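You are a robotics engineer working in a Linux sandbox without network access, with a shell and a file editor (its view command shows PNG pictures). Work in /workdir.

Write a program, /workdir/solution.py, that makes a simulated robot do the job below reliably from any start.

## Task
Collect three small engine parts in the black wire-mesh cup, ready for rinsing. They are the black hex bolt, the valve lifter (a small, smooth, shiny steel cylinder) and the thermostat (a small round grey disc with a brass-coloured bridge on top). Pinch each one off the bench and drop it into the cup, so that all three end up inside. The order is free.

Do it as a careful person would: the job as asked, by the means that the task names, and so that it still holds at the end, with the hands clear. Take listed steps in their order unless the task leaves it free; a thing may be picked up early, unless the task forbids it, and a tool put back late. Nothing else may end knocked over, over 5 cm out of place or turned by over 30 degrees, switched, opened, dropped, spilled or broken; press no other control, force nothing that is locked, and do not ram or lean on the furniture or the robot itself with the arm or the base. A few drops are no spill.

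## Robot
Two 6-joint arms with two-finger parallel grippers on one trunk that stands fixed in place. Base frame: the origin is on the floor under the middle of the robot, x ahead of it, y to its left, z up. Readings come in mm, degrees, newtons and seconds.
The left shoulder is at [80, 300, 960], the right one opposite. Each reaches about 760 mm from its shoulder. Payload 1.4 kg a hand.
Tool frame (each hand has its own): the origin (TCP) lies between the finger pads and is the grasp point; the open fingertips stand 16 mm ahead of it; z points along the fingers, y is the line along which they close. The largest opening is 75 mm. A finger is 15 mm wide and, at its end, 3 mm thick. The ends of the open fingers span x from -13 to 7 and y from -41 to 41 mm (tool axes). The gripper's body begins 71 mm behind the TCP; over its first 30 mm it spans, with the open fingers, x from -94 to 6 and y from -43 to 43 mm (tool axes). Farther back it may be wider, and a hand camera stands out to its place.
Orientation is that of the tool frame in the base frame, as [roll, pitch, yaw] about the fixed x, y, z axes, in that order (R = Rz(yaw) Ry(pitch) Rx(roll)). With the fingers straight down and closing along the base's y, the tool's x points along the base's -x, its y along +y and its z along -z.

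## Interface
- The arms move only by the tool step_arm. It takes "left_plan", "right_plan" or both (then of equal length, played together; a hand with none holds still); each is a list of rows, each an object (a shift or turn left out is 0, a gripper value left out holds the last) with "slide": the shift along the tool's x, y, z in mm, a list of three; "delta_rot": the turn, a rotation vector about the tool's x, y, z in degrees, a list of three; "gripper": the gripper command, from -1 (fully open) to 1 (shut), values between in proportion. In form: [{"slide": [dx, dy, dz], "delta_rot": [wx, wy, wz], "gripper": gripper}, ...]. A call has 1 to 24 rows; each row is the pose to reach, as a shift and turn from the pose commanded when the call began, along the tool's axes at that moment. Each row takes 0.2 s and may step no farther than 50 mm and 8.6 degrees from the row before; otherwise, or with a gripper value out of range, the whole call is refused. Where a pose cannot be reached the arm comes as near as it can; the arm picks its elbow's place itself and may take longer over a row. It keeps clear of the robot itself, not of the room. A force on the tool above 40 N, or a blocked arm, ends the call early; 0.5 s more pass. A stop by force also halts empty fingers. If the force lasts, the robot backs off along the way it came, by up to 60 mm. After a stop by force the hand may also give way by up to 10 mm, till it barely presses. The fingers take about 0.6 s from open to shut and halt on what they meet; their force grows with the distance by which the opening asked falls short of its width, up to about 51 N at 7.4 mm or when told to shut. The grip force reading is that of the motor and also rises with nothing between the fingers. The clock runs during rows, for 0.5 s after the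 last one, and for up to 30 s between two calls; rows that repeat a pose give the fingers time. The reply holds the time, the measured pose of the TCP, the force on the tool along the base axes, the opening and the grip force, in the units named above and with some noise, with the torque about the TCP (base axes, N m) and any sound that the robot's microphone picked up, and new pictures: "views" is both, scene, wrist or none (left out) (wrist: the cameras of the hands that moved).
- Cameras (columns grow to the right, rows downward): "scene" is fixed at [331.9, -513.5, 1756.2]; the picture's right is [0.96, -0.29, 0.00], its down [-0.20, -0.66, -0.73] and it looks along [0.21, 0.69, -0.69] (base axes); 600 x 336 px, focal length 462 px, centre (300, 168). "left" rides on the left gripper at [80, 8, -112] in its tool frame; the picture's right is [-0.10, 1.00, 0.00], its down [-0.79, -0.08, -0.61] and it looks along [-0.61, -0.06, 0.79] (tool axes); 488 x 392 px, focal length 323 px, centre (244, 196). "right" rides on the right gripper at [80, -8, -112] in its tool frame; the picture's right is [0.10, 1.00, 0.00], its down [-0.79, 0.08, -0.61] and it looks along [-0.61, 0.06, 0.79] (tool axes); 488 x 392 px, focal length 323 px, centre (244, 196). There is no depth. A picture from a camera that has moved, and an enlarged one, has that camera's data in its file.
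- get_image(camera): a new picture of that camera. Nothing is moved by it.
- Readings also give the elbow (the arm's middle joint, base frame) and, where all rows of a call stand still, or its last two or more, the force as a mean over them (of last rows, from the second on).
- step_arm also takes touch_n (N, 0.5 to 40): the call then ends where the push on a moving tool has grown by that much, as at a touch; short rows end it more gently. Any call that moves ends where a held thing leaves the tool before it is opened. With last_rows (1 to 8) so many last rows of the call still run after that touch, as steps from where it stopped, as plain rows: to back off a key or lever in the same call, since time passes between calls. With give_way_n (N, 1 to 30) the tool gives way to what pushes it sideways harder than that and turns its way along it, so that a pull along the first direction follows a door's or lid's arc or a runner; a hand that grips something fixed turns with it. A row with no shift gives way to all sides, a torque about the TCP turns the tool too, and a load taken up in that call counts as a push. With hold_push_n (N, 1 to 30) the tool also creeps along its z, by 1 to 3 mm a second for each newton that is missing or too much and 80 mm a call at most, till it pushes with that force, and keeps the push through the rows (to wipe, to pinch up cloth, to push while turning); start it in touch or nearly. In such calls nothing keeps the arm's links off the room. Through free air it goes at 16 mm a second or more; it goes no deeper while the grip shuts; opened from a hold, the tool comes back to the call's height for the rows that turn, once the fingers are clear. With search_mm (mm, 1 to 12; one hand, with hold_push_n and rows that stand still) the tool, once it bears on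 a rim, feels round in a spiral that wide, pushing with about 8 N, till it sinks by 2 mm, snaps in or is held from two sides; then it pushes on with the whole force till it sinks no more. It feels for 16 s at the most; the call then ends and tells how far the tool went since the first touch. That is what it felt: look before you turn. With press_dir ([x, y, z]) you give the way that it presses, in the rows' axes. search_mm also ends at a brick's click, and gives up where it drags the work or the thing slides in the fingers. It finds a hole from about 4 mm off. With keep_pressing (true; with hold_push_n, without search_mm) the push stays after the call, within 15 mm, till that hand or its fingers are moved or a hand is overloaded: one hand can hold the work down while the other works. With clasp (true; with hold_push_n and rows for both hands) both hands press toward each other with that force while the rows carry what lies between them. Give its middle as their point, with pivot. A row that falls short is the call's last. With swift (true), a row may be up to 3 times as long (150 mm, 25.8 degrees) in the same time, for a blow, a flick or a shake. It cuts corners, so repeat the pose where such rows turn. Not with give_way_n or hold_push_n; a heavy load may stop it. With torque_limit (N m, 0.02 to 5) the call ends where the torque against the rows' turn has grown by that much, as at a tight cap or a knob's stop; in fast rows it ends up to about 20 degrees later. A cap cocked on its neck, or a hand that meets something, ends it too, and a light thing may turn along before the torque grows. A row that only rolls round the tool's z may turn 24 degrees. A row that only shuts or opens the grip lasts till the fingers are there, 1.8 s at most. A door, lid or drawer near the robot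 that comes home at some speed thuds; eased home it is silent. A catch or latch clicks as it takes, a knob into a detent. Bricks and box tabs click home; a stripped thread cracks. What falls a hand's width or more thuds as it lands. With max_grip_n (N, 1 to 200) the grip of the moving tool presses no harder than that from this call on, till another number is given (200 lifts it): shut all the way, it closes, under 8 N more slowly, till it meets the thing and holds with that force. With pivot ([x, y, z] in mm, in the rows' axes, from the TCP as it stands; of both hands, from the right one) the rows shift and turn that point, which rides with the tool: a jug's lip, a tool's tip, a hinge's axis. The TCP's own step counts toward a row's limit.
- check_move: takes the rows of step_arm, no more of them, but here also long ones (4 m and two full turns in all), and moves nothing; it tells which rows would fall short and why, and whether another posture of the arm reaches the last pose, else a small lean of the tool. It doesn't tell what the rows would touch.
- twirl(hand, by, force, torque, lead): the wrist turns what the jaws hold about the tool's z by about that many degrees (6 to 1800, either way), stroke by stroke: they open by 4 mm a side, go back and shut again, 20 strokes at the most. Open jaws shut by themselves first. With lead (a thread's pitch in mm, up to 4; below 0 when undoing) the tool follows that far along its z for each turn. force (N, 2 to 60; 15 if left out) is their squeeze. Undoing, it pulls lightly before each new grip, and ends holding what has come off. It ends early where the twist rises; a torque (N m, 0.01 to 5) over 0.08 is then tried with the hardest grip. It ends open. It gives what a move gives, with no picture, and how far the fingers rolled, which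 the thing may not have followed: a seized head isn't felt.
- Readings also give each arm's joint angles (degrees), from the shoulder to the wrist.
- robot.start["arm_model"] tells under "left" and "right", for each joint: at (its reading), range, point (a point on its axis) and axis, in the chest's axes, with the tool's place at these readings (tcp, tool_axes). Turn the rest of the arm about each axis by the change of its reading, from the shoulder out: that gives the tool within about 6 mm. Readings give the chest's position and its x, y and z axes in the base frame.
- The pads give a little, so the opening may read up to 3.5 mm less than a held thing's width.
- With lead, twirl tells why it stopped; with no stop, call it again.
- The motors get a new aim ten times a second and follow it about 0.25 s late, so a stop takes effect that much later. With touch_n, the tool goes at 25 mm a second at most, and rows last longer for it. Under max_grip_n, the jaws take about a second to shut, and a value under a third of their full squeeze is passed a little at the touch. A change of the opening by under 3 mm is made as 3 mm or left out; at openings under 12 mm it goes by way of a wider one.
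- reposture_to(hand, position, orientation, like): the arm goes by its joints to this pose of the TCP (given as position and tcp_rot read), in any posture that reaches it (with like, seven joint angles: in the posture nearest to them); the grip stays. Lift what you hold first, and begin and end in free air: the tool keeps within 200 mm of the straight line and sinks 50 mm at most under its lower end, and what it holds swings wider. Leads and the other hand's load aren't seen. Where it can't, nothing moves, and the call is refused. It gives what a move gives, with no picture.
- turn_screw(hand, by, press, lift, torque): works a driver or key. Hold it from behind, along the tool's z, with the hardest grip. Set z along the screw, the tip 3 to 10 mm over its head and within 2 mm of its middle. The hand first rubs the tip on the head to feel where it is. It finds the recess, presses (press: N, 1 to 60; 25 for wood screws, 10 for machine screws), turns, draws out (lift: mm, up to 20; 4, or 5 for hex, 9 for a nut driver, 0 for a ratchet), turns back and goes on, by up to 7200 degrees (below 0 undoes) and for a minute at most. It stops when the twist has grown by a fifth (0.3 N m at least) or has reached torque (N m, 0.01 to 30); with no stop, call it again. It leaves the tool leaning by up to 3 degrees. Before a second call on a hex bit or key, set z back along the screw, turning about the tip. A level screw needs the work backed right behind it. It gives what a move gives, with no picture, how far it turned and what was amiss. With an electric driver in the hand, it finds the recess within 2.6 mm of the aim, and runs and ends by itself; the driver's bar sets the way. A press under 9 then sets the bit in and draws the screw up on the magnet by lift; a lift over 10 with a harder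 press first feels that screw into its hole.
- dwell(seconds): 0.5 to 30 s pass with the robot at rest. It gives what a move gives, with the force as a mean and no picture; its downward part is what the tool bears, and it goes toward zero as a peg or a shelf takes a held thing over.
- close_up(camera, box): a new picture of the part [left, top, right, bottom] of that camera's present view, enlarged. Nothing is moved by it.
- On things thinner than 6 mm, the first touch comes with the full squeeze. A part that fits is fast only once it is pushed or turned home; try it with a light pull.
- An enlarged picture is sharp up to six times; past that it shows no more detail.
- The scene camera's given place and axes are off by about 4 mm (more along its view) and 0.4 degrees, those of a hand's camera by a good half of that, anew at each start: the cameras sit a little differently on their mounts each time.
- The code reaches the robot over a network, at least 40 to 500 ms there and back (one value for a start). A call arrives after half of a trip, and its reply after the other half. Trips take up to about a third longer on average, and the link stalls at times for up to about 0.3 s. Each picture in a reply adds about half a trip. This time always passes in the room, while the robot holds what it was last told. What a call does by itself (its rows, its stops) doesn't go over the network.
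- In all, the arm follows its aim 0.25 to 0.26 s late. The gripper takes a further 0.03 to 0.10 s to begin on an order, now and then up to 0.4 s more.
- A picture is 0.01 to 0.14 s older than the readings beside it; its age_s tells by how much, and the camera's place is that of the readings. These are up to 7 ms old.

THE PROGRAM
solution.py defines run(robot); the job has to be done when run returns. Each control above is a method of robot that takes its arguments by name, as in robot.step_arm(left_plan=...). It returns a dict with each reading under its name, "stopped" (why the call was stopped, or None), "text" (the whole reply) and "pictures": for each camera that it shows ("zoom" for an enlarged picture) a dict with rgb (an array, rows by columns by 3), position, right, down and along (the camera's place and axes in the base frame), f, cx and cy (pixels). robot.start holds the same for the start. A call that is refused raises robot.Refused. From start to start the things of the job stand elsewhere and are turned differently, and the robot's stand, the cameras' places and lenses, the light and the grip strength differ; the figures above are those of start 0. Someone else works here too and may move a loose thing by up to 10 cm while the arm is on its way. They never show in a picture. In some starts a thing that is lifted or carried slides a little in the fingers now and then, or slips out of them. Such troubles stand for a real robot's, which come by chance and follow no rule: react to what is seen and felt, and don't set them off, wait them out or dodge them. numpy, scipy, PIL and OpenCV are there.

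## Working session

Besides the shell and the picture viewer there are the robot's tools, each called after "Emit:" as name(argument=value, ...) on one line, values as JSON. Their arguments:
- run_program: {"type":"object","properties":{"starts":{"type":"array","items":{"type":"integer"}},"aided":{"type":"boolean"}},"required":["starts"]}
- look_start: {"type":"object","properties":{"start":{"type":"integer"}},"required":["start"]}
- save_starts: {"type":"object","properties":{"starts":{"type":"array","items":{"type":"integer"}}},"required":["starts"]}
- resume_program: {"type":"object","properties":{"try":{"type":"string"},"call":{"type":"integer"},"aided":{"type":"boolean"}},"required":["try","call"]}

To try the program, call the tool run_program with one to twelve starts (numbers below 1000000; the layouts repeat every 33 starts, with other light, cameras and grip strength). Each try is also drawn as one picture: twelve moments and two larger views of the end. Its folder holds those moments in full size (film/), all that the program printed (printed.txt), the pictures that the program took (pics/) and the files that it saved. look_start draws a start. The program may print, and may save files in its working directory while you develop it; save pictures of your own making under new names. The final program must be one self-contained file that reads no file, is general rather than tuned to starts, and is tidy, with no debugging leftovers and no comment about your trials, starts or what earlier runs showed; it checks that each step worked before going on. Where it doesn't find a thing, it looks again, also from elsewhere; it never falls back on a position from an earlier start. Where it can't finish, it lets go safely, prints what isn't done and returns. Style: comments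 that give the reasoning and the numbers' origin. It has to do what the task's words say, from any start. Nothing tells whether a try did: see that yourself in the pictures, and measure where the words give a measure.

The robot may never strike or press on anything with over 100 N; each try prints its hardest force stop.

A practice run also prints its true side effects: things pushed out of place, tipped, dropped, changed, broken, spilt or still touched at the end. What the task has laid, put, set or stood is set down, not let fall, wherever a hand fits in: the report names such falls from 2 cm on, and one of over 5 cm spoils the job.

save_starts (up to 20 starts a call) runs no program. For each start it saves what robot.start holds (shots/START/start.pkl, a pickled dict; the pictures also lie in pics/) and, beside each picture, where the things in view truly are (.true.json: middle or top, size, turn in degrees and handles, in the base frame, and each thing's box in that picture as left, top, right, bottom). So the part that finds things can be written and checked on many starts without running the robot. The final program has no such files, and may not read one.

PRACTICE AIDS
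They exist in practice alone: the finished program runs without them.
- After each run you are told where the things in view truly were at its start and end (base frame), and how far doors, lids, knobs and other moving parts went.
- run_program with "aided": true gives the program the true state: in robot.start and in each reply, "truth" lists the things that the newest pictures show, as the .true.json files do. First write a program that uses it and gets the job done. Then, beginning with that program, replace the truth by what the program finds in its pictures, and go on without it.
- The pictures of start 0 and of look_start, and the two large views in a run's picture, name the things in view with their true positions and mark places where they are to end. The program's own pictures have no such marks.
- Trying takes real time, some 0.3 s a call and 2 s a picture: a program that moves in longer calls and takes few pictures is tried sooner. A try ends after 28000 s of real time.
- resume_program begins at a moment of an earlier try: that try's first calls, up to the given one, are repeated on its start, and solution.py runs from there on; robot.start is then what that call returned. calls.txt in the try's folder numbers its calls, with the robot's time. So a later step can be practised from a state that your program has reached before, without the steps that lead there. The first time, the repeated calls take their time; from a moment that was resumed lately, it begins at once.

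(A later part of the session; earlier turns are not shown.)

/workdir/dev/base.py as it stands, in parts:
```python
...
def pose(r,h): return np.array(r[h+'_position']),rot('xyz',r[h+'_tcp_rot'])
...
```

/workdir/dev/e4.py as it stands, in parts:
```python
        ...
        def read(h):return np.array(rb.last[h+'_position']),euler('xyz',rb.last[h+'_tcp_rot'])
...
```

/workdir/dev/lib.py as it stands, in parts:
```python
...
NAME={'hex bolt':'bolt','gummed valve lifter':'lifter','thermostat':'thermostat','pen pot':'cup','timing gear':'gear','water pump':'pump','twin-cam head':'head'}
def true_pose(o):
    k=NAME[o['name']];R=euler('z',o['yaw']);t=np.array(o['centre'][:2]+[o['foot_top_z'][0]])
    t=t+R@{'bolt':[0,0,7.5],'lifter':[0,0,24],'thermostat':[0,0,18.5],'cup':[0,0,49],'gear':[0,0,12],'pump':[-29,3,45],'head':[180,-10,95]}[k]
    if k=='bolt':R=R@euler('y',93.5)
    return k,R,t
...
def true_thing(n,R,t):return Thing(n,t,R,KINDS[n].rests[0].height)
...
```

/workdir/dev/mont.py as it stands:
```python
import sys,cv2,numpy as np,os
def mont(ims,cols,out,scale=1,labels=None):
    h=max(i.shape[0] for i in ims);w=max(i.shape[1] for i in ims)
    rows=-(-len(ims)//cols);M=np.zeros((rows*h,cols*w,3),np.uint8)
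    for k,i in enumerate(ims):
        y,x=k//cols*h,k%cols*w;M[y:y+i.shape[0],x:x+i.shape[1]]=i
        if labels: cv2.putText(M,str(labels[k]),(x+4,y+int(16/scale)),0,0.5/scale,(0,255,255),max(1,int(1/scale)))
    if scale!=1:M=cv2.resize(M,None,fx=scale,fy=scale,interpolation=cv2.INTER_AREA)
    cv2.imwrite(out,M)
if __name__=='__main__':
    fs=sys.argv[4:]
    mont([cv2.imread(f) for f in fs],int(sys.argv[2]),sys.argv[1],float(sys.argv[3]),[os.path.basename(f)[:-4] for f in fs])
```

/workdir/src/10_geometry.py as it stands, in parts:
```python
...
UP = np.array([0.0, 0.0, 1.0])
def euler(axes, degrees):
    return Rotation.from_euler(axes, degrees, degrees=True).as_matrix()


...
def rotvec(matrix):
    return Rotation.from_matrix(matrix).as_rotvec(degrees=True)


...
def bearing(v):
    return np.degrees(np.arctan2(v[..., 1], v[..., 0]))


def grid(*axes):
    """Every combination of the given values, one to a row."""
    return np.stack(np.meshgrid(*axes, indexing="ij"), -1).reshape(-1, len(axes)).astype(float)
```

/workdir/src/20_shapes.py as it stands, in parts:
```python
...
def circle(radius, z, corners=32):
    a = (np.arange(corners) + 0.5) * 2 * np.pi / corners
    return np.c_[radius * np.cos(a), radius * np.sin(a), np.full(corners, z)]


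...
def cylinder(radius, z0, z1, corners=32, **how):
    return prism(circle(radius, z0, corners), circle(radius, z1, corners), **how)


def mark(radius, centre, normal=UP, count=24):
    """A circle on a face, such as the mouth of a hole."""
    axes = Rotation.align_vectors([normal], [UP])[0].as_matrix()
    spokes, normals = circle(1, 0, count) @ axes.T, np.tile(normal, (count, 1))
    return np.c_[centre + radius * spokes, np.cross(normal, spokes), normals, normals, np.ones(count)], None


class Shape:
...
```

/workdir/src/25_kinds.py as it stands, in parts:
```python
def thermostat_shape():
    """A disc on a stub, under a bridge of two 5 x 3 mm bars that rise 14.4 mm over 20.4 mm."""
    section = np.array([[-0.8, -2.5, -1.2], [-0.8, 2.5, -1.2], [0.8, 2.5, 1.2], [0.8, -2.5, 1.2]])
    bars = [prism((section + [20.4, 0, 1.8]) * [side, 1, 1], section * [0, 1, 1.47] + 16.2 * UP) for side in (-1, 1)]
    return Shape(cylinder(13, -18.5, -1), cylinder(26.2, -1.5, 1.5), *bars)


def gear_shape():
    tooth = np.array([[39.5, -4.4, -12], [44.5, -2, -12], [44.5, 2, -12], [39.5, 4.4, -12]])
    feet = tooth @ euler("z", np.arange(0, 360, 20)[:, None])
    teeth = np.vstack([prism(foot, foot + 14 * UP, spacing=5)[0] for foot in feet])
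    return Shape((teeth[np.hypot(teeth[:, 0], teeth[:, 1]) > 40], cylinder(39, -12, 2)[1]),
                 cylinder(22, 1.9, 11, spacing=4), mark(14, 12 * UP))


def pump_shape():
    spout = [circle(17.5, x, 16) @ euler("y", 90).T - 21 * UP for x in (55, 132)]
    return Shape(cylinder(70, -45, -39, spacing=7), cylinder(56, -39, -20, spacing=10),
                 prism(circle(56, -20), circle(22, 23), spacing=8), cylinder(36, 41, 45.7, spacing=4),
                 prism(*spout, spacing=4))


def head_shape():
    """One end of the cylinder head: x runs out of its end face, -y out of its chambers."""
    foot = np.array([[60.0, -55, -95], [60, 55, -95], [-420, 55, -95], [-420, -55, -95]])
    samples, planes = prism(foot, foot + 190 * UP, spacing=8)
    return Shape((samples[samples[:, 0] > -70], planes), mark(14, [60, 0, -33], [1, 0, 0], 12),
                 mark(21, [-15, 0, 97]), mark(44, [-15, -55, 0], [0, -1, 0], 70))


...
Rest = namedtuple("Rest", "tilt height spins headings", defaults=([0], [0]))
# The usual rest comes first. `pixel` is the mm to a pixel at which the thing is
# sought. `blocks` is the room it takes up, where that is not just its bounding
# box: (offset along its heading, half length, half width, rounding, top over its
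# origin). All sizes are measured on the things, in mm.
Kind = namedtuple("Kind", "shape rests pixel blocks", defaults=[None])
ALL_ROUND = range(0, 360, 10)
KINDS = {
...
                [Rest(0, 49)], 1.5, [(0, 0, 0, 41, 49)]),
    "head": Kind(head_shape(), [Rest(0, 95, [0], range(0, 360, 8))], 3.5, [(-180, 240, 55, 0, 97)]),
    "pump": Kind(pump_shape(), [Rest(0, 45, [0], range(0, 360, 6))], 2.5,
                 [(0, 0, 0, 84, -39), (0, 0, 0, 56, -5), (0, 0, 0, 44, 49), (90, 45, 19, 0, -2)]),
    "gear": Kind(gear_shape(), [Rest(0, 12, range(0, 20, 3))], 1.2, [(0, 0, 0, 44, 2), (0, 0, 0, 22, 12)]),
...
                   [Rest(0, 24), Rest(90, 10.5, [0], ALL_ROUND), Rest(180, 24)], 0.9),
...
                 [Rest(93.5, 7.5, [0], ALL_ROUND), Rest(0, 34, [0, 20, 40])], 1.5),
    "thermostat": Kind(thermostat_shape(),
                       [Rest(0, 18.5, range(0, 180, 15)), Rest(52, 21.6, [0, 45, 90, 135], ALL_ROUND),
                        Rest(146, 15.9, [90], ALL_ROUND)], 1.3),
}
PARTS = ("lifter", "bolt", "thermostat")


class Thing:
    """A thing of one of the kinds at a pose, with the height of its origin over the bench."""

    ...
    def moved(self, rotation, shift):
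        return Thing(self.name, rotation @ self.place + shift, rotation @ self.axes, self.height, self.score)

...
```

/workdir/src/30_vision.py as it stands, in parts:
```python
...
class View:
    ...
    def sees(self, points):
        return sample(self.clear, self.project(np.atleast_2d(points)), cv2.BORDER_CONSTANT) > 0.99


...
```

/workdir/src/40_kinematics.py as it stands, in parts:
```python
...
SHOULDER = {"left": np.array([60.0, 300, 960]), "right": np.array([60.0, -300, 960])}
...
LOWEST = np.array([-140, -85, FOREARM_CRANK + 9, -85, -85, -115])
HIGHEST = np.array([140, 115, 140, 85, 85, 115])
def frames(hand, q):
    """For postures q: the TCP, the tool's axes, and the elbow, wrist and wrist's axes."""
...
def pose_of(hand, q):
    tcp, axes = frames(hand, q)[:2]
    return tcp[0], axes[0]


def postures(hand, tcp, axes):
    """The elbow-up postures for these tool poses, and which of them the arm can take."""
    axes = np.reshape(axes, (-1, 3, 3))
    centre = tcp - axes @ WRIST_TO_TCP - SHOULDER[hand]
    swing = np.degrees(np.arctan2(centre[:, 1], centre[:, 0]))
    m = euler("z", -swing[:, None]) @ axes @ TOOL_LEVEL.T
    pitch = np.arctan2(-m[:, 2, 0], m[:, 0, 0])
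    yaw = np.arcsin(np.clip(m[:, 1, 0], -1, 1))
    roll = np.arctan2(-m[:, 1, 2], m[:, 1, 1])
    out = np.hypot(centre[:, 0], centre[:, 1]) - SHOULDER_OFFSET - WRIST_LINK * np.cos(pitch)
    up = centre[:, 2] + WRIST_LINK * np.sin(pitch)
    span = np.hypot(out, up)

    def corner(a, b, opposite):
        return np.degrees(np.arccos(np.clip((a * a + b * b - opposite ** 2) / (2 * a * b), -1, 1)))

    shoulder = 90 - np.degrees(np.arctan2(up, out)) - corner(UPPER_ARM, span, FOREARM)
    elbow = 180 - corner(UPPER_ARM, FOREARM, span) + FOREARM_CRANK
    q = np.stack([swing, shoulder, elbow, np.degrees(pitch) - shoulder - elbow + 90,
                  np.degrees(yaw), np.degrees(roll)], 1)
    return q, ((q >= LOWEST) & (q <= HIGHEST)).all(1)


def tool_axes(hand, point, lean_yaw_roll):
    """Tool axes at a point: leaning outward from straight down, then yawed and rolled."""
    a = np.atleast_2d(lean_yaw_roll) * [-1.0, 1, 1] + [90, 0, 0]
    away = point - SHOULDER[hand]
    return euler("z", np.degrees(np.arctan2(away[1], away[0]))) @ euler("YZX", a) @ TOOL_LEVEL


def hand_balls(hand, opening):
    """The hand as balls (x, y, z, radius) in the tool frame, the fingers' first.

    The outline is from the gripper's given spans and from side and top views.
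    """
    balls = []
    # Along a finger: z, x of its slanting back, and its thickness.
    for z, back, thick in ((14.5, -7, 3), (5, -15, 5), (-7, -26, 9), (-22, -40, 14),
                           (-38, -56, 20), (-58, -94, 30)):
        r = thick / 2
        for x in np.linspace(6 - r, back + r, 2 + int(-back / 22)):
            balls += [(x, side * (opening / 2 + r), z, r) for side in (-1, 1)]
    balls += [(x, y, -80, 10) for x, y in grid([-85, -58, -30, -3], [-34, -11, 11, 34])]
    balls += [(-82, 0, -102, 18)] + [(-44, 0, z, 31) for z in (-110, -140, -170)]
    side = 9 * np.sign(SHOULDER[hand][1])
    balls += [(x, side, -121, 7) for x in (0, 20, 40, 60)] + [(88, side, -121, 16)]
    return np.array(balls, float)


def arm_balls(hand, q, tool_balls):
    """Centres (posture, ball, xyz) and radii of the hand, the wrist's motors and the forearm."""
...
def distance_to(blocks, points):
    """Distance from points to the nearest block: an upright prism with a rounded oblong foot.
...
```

```bash
cd /workdir && sed -i 's/\[Rest(0, 95, \[0\], range(0, 360, 8))\]/[Rest(0, 95, [0], range(44, 317, 8))]/' src/25_kinds.py && python3 - <<'E'
p='/workdir/src/40_kinematics.py';s=open(p).read()
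a=s.index('def tool_axes(');b=s.index('def hand_balls(')
s=s[:a]+'''def tool_axes(heading, lean):
    """Tool axes with level jaws, the fingers leaning from straight down toward a heading."""
    return euler("ZY", np.stack(np.broadcast_arrays(heading, 180 - lean), -1))


def backed_off(hand, q, distance):
    """The postures with the tool drawn back along its fingers, and which of them the arm can take."""
    tcp, axes = frames(hand, q)[:2]
    return postures(hand, tcp - distance * axes[:, :, 2], axes)


def raised(q, degrees):
    """Lifting at the shoulder works even at full stretch. A degree is about 12 mm over the bench."""
    return q - degrees * np.eye(6)[1]


'''+s[b:]
s=s.replace("swing = np.degrees(np.arctan2(centre[:, 1], centre[:, 0]))","swing = bearing(centre)")
open(p,'w').write(s)
E
cat > src/50_planner.py <<'E'
# ------------------------------------------------------------------ planning
# Each choice is the cheapest of a grid of candidates. A cost is a sum of
# squares, each term divided by the amount at which it begins to matter.

Plan = namedtuple("Plan", "cost q opening")
NO_PLAN = Plan(np.inf, None, None)
WIDEST = 75.0
# The camera sees past the fingers from these distances before a grasp.
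STANDOFFS = (75, 35)
# The arm finds its place to about 4 mm, and to 15 mm while it moves.
LEAST_GAP, EASY_GAP = 4.0, 25.0
HOVER = 2.5  # degrees of shoulder over a place of release


class Planner:
    """Chooses one arm's postures and paths among the known things."""

    def __init__(self, arm, things, level, held):
        self.arm, self.hand, self.level, self.held = arm, arm.hand, level, held
        self.blocks = {thing.name: thing.blocks() for thing in things}
        self.load = held.points() if held else np.zeros((0, 3))

    def gaps(self, q, opening, ignore=None, on_bench=False):
        """Each posture's least gap to anything. With on_bench, fingertips and load may touch the bench."""
        balls = np.vstack([hand_balls(self.hand, opening), np.c_[self.load, np.ones(len(self.load))]])
        centres, radii = arm_balls(self.hand, q, balls)
        over = centres[..., 2] - self.level
        if on_bench:
            over[:, np.flatnonzero(balls[:, 2] > -50)] = np.inf
        blocks = [block for name, own in self.blocks.items() if name != ignore for block in own]
        return (np.minimum(distance_to(blocks, centres), over) - radii).min(1)

    def cheapest(self, tcp, axes, cost, opening, approach, like=None, **room):
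        """The best of these poses that is in reach and clear, together with its approach."""
        q, able = postures(self.hand, tcp, axes)
        stages = [q]
        for stage, reached in approach(q):
            stages.append(stage)
            able &= reached
        able &= np.isfinite(cost)
        if not able.any():
            return NO_PLAN
        gap = np.min([self.gaps(stage[able], opening, **room) for stage in stages], 0)
        cost = cost[able] + np.where(gap < LEAST_GAP, np.inf, (16 / np.maximum(gap, 1)) ** 2)
        if like is not None:  # once under way, hold on to the orientation
            cost += (rotvec(pose_of(self.hand, like)[1].T @ axes[able]) ** 2).sum(1) / 4 ** 2
        best = cost.argmin()
        return Plan(cost[best], q[able][best], opening) if np.isfinite(cost[best]) else NO_PLAN

    def from_behind(self, q):
        return [backed_off(self.hand, q, distance) for distance in STANDOFFS]

    @staticmethod
    def from_above(q):
        return [(raised(q, HOVER), True)]

    def grasp(self, part, like=None):
        """A pinch across the part's axis; one that is somewhat askew turns the part into line."""
        lean, yaw = grid(range(0, 60, 2), range(-84, 85, 4)).T
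        axes = tool_axes(bearing(part.place - SHOULDER[self.hand]) + yaw, lean)
        skew = np.arcsin(np.minimum(abs(axes[:, :, 1] @ part.axes[:, 2]), 1))
        # The fingers' lowest corner, at (6, 16) in the tool's x and z, stops at the bench.
        sunk = self.level - (part.place + axes @ [6, 0, 16])[:, 2]
        tcp = part.place + axes[:, :, 2] * (np.maximum(sunk, 0) / axes[:, 2, 2])[:, None]
        cost = (np.degrees(skew) / 22) ** 2 + (yaw / 60) ** 2 + ((lean - 25) / 35) ** 2
        plans = []
        for opening in {min(WIDEST, part.kind.width + extra) for extra in (24, 36, 64)}:
            # What is left on either side when a finger is 18 mm wide at the part's height.
            play = (opening * np.cos(skew) - 18 * np.sin(skew) - part.kind.width) / 2
            tight = np.where(play < 3, np.inf, (10 / np.maximum(play, 1)) ** 2) + opening / 150
            plans.append(self.cheapest(tcp, axes, cost + tight, opening, self.from_behind, like,
                                       ignore=part.name, on_bench=True))
        return min(plans, key=lambda plan: plan.cost)

    def drop(self, cup, like=None):
        """The load over the cup's middle, as low and as nearly end-on as can be."""
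        lean, yaw, over = grid(range(20, 105, 2), range(-40, 41, 5), [12, 20, 35, 55, 80]).T
        axes = tool_axes(bearing(cup.place - SHOULDER[self.hand]) + yaw, lean)
        load = self.load @ axes.transpose(0, 2, 1)
        middle = axes @ self.held.place
        spread = np.linalg.norm(load[..., :2] - middle[:, None, :2], axis=2).max(1)
        tcp = np.c_[cup.place[:2] - middle[:, :2], cup.place[2] + cup.height + over - load[..., 2].min(1)]
        cost = (over / 30) ** 2 + (yaw / 30) ** 2 + (spread / 20) ** 2 + ((lean - 55) / 50) ** 2
        return self.cheapest(tcp, axes, cost, min(WIDEST, self.held.kind.width + 30), self.from_above, like)

    def set_down(self, spot, lean, heading):
        """The load on the bench, at the lean at which it was picked up, and near to a heading."""
        yaw = np.arange(-80.0, 81, 4)
        axes = tool_axes(heading + yaw, lean)
        tcp = np.r_[spot, self.level + self.held.height] - axes @ self.held.place
        return self.cheapest(tcp, axes, (yaw / 30) ** 2, min(WIDEST, self.held.kind.width + 36), self.from_behind,
                             on_bench=True)

    def vantage(self, thing):
        """A pose near a thing from which the camera sees it past fingers and load."""
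        reach, height, lean, aside = grid(range(320, 620, 30), [110, 150, 200, 250], range(20, 65, 6),
                                          range(-20, 21, 4)).T
        heading = bearing(thing.place - SHOULDER[self.hand]) + aside
        tcp = SHOULDER[self.hand] + euler("z", heading[:, None])[:, :, 0] * reach[:, None]
        tcp[:, 2] = self.level + height
        axes = tool_axes(heading, lean)
        # Half again its size is to be in view, in case it stands a little off.
        points = thing.place + 1.5 * (thing.points()[::4] - thing.place)
        unseen = 1 - self.arm.own_view().sees((points - tcp[:, None]) @ axes).mean(1)
        cost = ((unseen / 0.15) ** 2 + (np.linalg.norm(tcp - thing.place, axis=1) / 200) ** 2
                + (np.linalg.norm(tcp - self.arm.pose()[0], axis=1) / 500) ** 2)
        return self.cheapest(tcp, axes, cost, self.arm.width, lambda q: [(raised(q, -3), True)])

    def route(self, start, goal):
        """A short path of postures that keeps well clear, but for leaving and nearing its ends."""
        ends = self.gaps([start, goal], self.arm.width)

        def shortfall(path):
            q = np.vstack([np.linspace(a, b, 3 + int(abs(b - a).max() / 1.5)) for a, b in zip(path, path[1:])])
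            tcp = frames(self.hand, q)[0]
            eased = [gap - 1 + 0.2 * np.linalg.norm(tcp - end, axis=1) for gap, end in zip(ends, tcp[[0, -1]])]
            gaps = self.gaps(q, self.arm.width)
            if gaps.min() < min(ends.min() - 2, 10):
                return np.inf
            return max(0, (np.minimum(np.min(eased, 0), EASY_GAP) - gaps).max())

        def length(path):
            return np.linalg.norm(np.diff(path, axis=0) * [1, 1, 0.7, 0.4, 0.3, 0.15], axis=1).sum()

        # Detours lead up and back toward the shoulder, where there is most room.
        random, paths = np.random.default_rng(0), [np.array([start, goal])]
        for size in np.geomspace(0.1, 3, 400):
            shares = np.sort(random.uniform(-0.2, 1.2, random.integers(1, 3))).clip(0, 1)[:, None]
            aside = size * (random.normal([0, -15, 8, 0, 0, 0], [3, 8, 12, 10, 4, 4]))
            vias = np.clip(start + shares * (goal - start) + aside, LOWEST, HIGHEST)
            paths.append(np.vstack([start, vias, goal]))
        best, least = None, np.inf
        for path in sorted(paths, key=length):
            if length(path) >= least:
                break
            cost = length(path) + 6 * shortfall(path)
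            if cost < least:
                best, least = path[1:], cost
        if best is None:
            raise Setback(f"the {self.hand} arm has no clear way")
        return best


E
python3 - <<'E'
p='/workdir/src/25_kinds.py';s=open(p).read()
a=s.index('# The usual rest');b=s.index('PARTS =')
s=s[:a]+'''# The usual rest comes first. `pixel` is the mm to a pixel at which the thing is
# sought. `sure` is the support that tells it from look-alikes; it is lower for
# things whose edges are faint. `width` is a part's width in the fingers.
# `blocks` is the room that a larger thing takes up: (offset along its heading,
# half length, half width, rounding, top over its origin). All sizes are
# measured on the things, in mm.
Kind = namedtuple("Kind", "shape rests pixel sure width blocks", defaults=[None, None])
ALL_ROUND = range(0, 360, 10)
KINDS = {
    "cup": Kind(Shape(cylinder(40.3, -49, -41, 48, solid=False, spacing=5),
                      cylinder(40.6, 41.8, 47.7, 48, solid=False, spacing=5)),
                [Rest(0, 49)], 1.5, 0.52, blocks=[(0, 0, 0, 41, 49)]),
    # With its end facing away, the head shows only lines that any edge would match.
    "head": Kind(head_shape(), [Rest(0, 95, [0], range(44, 317, 8))], 3.5, 0.62, blocks=[(-180, 240, 55, 0, 97)]),
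    "pump": Kind(pump_shape(), [Rest(0, 45, [0], range(0, 360, 8))], 2.8, 0.43,
                 blocks=[(0, 0, 0, 84, -39), (0, 0, 0, 56, -5), (0, 0, 0, 44, 49), (90, 45, 19, 0, -2)]),
    "gear": Kind(gear_shape(), [Rest(0, 12, range(0, 20, 3))], 1.2, 0.42,
                 blocks=[(0, 0, 0, 44, 2), (0, 0, 0, 22, 12)]),
    "thermostat": Kind(thermostat_shape(),
                       [Rest(0, 18.5, range(0, 180, 15)), Rest(52, 21.6, [0, 45, 90, 135], ALL_ROUND),
                        Rest(146, 15.9, [90], ALL_ROUND)], 1.3, 0.56, width=52),
    "bolt": Kind(Shape(cylinder(10.5, -33.8, -26.8, 6), cylinder(5.5, -27, 33.6, 16)),
                 [Rest(93.5, 7.5, [0], ALL_ROUND), Rest(0, 34, [0, 20, 40])], 1.5, 0.66, width=12),
    "lifter": Kind(Shape(cylinder(10.5, -24, -4.5), cylinder(9.6, -4.5, 6.5), cylinder(10.5, 6.5, 24),
                         mark(7.6, 24 * UP)),
                   [Rest(0, 24), Rest(90, 10.5, [0], ALL_ROUND), Rest(180, 24)], 0.9, 0.47, width=21),
}
'''+s[b:]
open(p,'w').write(s)
E
cat >> dev/lib.py <<'E'
import json,types
def layout(i):
    T={}
    for f in glob.glob('/workdir/shots/%d/pics/*.true.json'%i):
        for o in json.load(open(f))['things']:
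            if o['name'] in NAME:
                n,R,t=true_pose(o);T[n]=true_thing(n,R@euler('z',10*(n=='pump')),t)
    return T,T['bolt'].place[2]-7.5
E
cat > dev/t17.py <<'E'
exec(open('dev/lib.py').read())
for i in range(33):
    T,lv=layout(i);s='%2d'%i
    if 'cup' not in T:print(i,'nocup');continue
    for n in PARTS:
        s+=' |'+n[0]
        if n not in T:continue
        for h in SHOULDER:
            arm=types.SimpleNamespace(hand=h);P=Planner(arm,T.values(),lv,None);g=P.grasp(T[n])
            if g.q is None:continue
            p,R=pose_of(h,g.q);held=T[n].moved(R.T,-R.T@p)
            d=Planner(arm,[t for m,t in T.items() if m not in PARTS],lv,held).drop(T['cup'])
            s+=' %s%.1f(L%d y%d s%d g%d)'%(h[0],g.cost,np.degrees(np.arccos(-R[2,2]))+.5,bearing(R[:,1])-90-bearing(T[n].place-SHOULDER[h]),np.degrees(np.arcsin(abs(held.axes[1,2]))),P.gaps(g.q,g.opening,n,True)[0])
            if d.q is not None:s+='>%.1f'%d.cost
    print(s)
E
time python3 dev/t17.py
```

```text
 0 |l l0.8(L34 y-3 s0 g43)>2.9 |b l2.8(L34 y-64 s18 g34)>3.7 r2.0(L42 y15 s18 g30) |t l1.4(L30 y0 s0 g58)>3.1 r1.3(L24 y0 s0 g60)
 1 |l l2.1(L42 y-36 s0 g17)>1.5 |b l1.3(L40 y0 s6 g36)>3.8 r2.8(L44 y-47 s17 g25)>4.1 |t r1.3(L24 y0 s0 g60)>2.9
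 2 |l l0.7(L24 y0 s0 g65)>3.2 r0.7(L24 y0 s0 g65)>3.2 |b r4.5(L46 y-36 s34 g20)>4.5 |t r1.3(L24 y0 s0 g60)>3.2
 3 |l l0.7(L24 y0 s0 g60)>2.6 r1.5(L48 y0 s0 g23) |b l2.1(L42 y48 s12 g30)>3.6 r0.9(L36 y0 s0 g37) |t l6.2(L52 y0 s0 g7)>2.9 r1.5(L36 y0 s0 g43)
 4 |l l0.9(L24 y-4 s0 g38)>2.6 |b l3.4(L42 y-40 s26 g21)>4.0 r3.4(L48 y36 s19 g14)>4.4 |t r1.4(L30 y0 s0 g58)>4.7
 5 |l l1.4(L26 y36 s0 g26)>2.3 r1.0(L34 y-7 s0 g29)>3.2 |b l4.0(L38 y-60 s14 g16)>3.8 r4.6(L46 y11 s33 g15)>4.3 |t l1.7(L42 y0 s0 g33)>2.9 r1.3(L24 y0 s0 g60)>3.3
 6 |l l2.3(L26 y59 s0 g20)>2.6 |b l2.1(L34 y-55 s13 g39)>3.3 |t l1.4(L26 y4 s0 g44)>2.9 r1.5(L38 y0 s0 g43)
 7 |l l2.2(L26 y40 s0 g18)>2.6 |b l1.6(L30 y-52 s5 g39)>3.2 r5.5(L48 y24 s37 g14)>4.4 |t r1.3(L26 y4 s0 g57)>3.1
 8 |l l0.8(L24 y-7 s0 g44)>2.9 r1.6(L36 y4 s0 g22)>3.3 |b l1.2(L34 y27 s6 g32)>3.1 r1.3(L36 y-32 s2 g32)>3.1 |t l2.1(L46 y12 s0 g23)>3.0 r1.4(L26 y-4 s0 g52)>3.4
 9 |l l0.7(L26 y0 s0 g65)>2.5 r1.0(L40 y0 s0 g43) |b l1.6(L44 y-15 s6 g21)>3.6 r7.5(L48 y-16 s47 g14) |t r1.3(L28 y0 s0 g58)
10 |l l0.9(L28 y16 s0 g34)>3.1 r0.9(L36 y-7 s0 g39) |b l2.0(L42 y3 s13 g20)>4.0 r8.6(L50 y-19 s44 g9) |t r1.8(L42 y-12 s0 g31)
11 |l l1.6(L46 y16 s0 g21)>1.6 r2.1(L40 y-39 s0 g17)>2.1 |b r16.8(L44 y3 s44 g5)>4.3 |t r1.3(L24 y0 s0 g60)>2.9
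12 |l l0.9(L26 y-11 s0 g36)>2.3 r1.3(L40 y4 s0 g25)>2.8 |b l2.2(L34 y-55 s15 g37)>3.6 r1.7(L34 y32 s12 g24)>3.2 |t l1.5(L32 y-12 s0 g38)>2.9 r1.5(L28 y12 s0 g32)>3.1
13 |l l1.0(L42 y0 s0 g39)>2.7 r1.2(L44 y16 s0 g33)>4.8 |b l3.9(L44 y-60 s26 g25)>4.4 r0.8(L24 y19 s3 g58)>2.6 |t r1.3(L26 y0 s0 g59)>4.0
14 |l l1.5(L30 y-27 s0 g21)>3.2 |b l1.2(L34 y-36 s5 g51)>3.4 r2.3(L28 y56 s16 g38)>3.1 |t r1.3(L24 y0 s0 g60)>3.2
15 |l l1.4(L42 y28 s0 g27)>2.0 r1.4(L42 y-24 s0 g27)>2.1 |b l1.2(L28 y36 s2 g36)>2.8 r1.1(L38 y-23 s0 g40)>3.2 |t r1.3(L26 y0 s0 g58)>2.9
16 |l l0.7(L24 y0 s0 g65)>2.5 r0.7(L24 y0 s0 g65)>2.9 |b r1.4(L38 y8 s12 g28)>3.8 |t l6.2(L52 y3 s0 g7)>2.9 r1.5(L30 y-11 s0 g38)>3.0
17 |l r0.7(L24 y0 s0 g65)>2.6 |b r1.5(L32 y-44 s1 g33)>3.3 |t r1.3(L24 y0 s0 g60)>2.9
18 |l |b l0.8(L34 y-16 s1 g51)>3.0 r6.1(L48 y-35 s39 g14) |t r1.5(L36 y0 s0 g48)
19 |l l1.0(L26 y20 s0 g30)>3.0 r1.3(L46 y0 s0 g28) |b l1.0(L30 y24 s3 g38)>3.2 |t r1.3(L28 y0 s0 g58)
20 |l l1.0(L36 y4 s0 g34)>1.8 r1.6(L46 y-31 s0 g28)>1.8 |b l1.1(L38 y-23 s5 g41)>3.3 r2.9(L38 y-292 s18 g41)>3.9 |t r1.3(L24 y0 s0 g60)>2.9
21 |l l1.4(L42 y12 s0 g23)>2.5 |b l1.3(L28 y-44 s6 g57)>3.2 r2.9(L34 y40 s23 g21) |t l2.1(L46 y0 s0 g23)>3.0 r1.3(L24 y0 s0 g60)
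22 |l l0.8(L26 y0 s0 g47)>3.0 r1.2(L40 y-3 s0 g30) |b l0.8(L24 y-16 s1 g45)>2.6 r14.5(L50 y-19 s56 g7) |t l1.3(L26 y0 s0 g59)>3.1 r1.3(L24 y0 s0 g60)
23 |l l0.9(L26 y-4 s0 g36)>3.2 r0.8(L28 y4 s0 g47) |b l1.1(L32 y4 s0 g23)>3.2 r1.9(L24 y-52 s8 g29) |t r1.3(L24 y0 s0 g60)
24 |l l1.0(L36 y16 s0 g35)>1.8 r0.9(L36 y-4 s0 g42)>2.7 |b l1.6(L32 y-27 s12 g25)>3.2 r2.6(L40 y60 s15 g36)>3.9 |t r1.3(L24 y0 s0 g60)>3.0
25 |l l0.7(L24 y0 s0 g54)>3.3 |b l2.5(L32 y68 s9 g30)>3.1 r1.0(L34 y11 s0 g29) |t l1.3(L28 y0 s0 g58)>3.3 r3.3(L50 y0 s0 g12)
26 |l l0.8(L26 y0 s0 g43)>2.6 r0.8(L36 y3 s0 g53)>3.2 |b l2.9(L40 y-48 s21 g22)>3.8 r1.2(L22 y39 s4 g58)>2.9 |t r1.3(L24 y0 s0 g60)>3.3
27 |l r0.7(L26 y0 s0 g65)>3.3 |b r2.1(L26 y-68 s7 g57)>2.8 |t r1.3(L24 y-3 s0 g59)>3.3
28 |l l0.8(L24 y8 s0 g43)>2.9 |b l1.6(L24 y56 s4 g58)>2.9 r0.9(L38 y-4 s1 g41) |t l1.4(L34 y4 s0 g53)>3.0 r1.5(L34 y-4 s0 g45)
29 |l l0.8(L24 y0 s0 g42)>3.5 r1.9(L50 y0 s0 g18) |b l0.8(L26 y12 s2 g52)>2.7 r1.5(L38 y-44 s7 g41) |t l1.4(L34 y0 s0 g53)>3.5 r1.3(L24 y0 s0 g59)
30 |l l1.3(L22 y-20 s0 g22)>3.4 |b l13.4(L50 y28 s57 g9)>4.6 |t l1.3(L28 y0 s0 g58)>3.4 r1.4(L30 y0 s0 g58)
31 |l l1.7(L48 y19 s0 g21)>2.2 |b l0.7(L24 y0 s0 g53)>2.6 r2.9(L44 y-40 s23 g25)>4.0 |t l1.5(L38 y0 s0 g43)>3.0 r1.3(L24 y0 s0 g60)
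32 |l l1.1(L36 y8 s0 g25)>3.4 |b l5.2(L38 y-48 s28 g13)>4.2 r4.2(L48 y16 s29 g14) |t r1.3(L26 y0 s0 g59)
real	0m26.733s
user	0m24.935s
sys	0m1.390s
```

```bash
cd /workdir && cat > dev/top.py <<'E'
def top(T,extra=(),k=.62):
    im=np.full((400,520,3),255,np.uint8);P=lambda p:(int(300-p[1]*k),int(400-(p[0]-330)*k))
    G=grid(range(400),range(520));W=np.c_[330+(400-G[:,0])/k,(300-G[:,1])/k,np.zeros(len(G))]
    for n,t in T.items():im[(distance_to(t.blocks(),W)<0).reshape(400,520)]={'cup':(0,0,0),'bolt':(0,0,255),'lifter':(255,0,0),'thermostat':(0,180,220)}.get(n,(160,160,160))
    for S in SHOULDER.values():
        for r in(670,778):cv2.circle(im,P(S),int(r*k),(0,200,0),1)
    for c,r in extra:cv2.circle(im,P(c),max(1,int(r*k)),(255,0,255),1)
    return im
E
python3 - <<'E'
exec(open('dev/lib.py').read());exec(open('dev/top.py').read())
I=[18,11,30,9,10,19,23,32,3]
mont([top(layout(i)[0]) for i in I],3,'dev/a.png',1,I)
for n,t in layout(18)[0].items():print(n,t.place,bearing(t.axes[:,0]))
E
```

```text
bolt [598.   33.  908.5] -43.999999999999986
cup [755. 121. 950.] -43.0
lifter [696. 219. 925.] 162.0
thermostat [ 657.  -248.   919.5] 123.00000000000001
gear [548. 278. 913.] -91.0
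head [720. 314. 996.] -89.99999999999999
```

View /workdir/dev/a.png

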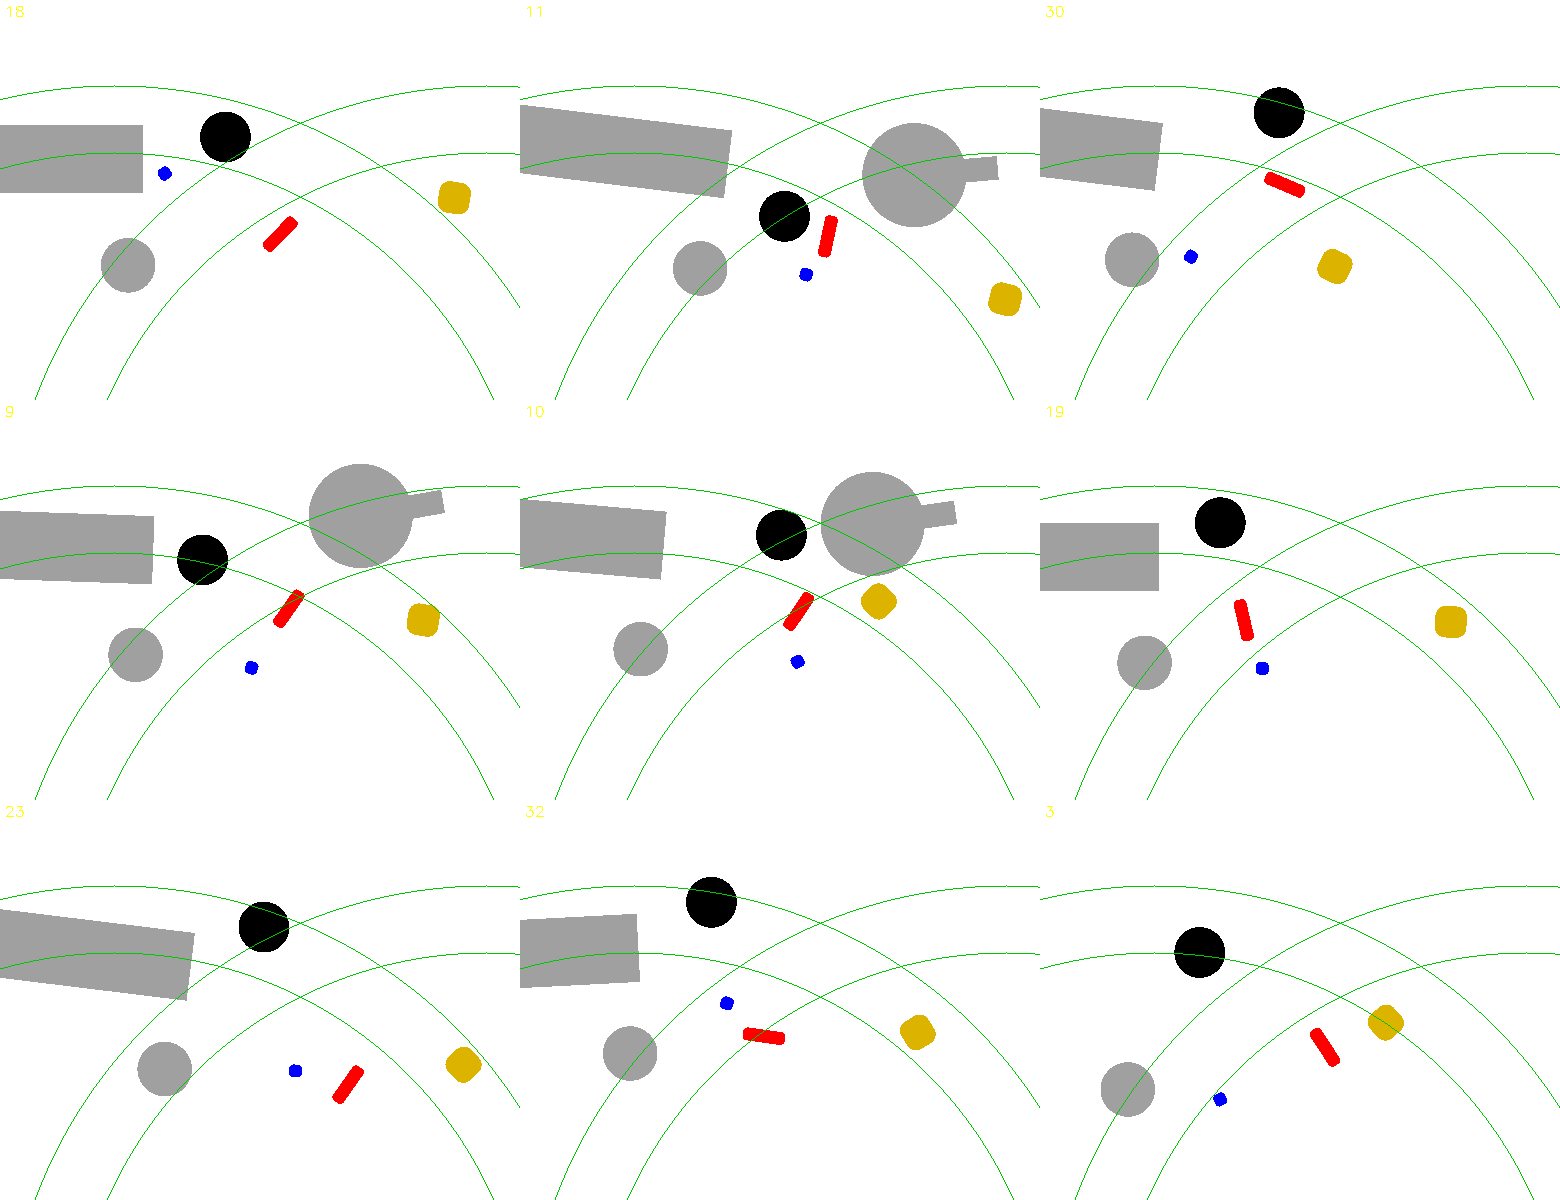

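```bash
cd /workdir && python3 - <<'E'
p='/workdir/src/50_planner.py';s=open(p).read()
a=s.index('        lean, yaw = grid(range(0, 60, 2)');b=s.index('        plans = []')
s=s[:a]+'''        # A standing rod is taken above its middle, so that it hangs. Taking a part
        # higher still, or nearer the fingertips, makes room for the hand.
        ups = [8, 16] if part.height > part.kind.width else [0]
        lean, yaw, up, short = grid(range(0, 66, 2), range(-84, 85, 4), ups, [0, 6]).T
        axes = tool_axes(bearing(part.place - SHOULDER[self.hand]) + yaw, lean)
        skew = np.arcsin(np.minimum(abs(axes[:, :, 1] @ part.axes[:, 2]), 1))
        tcp = part.place + up[:, None] * UP
        # The fingers' lowest corner, at (6, 16) in the tool's x and z, stops at the bench.
        sunk = self.level - (tcp + axes @ [6, 0, 16])[:, 2]
        tcp -= axes[:, :, 2] * np.maximum(-sunk / axes[:, 2, 2], short)[:, None]
        cost = ((np.degrees(skew) / 22) ** 2 + (yaw / 60) ** 2 + ((lean - 25) / 35) ** 2
                + ((up - ups[0]) / 10) ** 2 + (short / 5) ** 2 + np.where(lean < least_lean, np.inf, 0))
'''+s[b:]
s=s.replace("def grasp(self, part, like=None):","def grasp(self, part, like=None, least_lean=0):")
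open(p,'w').write(s)
E
sed -i 's/for i in range(33):/for i in map(int,sys.argv[1:]):/' dev/t17.py; python3 dev/t17.py 18 31 30 1 6
```

```text
18 |l l12.1(L62 y48 s0 g5)>1.9 |b l0.8(L34 y-16 s1 g51)>3.0 r6.1(L48 y-35 s39 g14) |t r1.5(L36 y0 s0 g48)
31 |l l1.6(L50 y19 s0 g25)>2.1 |b l0.7(L24 y0 s0 g53)>2.6 r2.9(L44 y-40 s23 g25)>4.0 |t l1.5(L38 y0 s0 g43)>3.0 r1.3(L24 y0 s0 g60)
30 |l l1.2(L26 y-16 s0 g24)>3.3 |b l13.4(L50 y28 s57 g9)>4.6 |t l1.3(L28 y0 s0 g58)>3.4 r1.4(L30 y0 s0 g58)
 1 |l l1.8(L42 y-32 s0 g21)>1.5 r7.2(L60 y-31 s0 g9)>1.4 |b l1.3(L40 y0 s6 g36)>3.8 r2.8(L44 y-47 s17 g25)>4.1 |t r1.3(L24 y0 s0 g60)>2.9
 6 |l l2.1(L28 y-51 s0 g20)>2.5 |b l2.1(L34 y-55 s13 g39)>3.3 |t l1.4(L26 y4 s0 g44)>2.9 r1.5(L38 y0 s0 g43)
```

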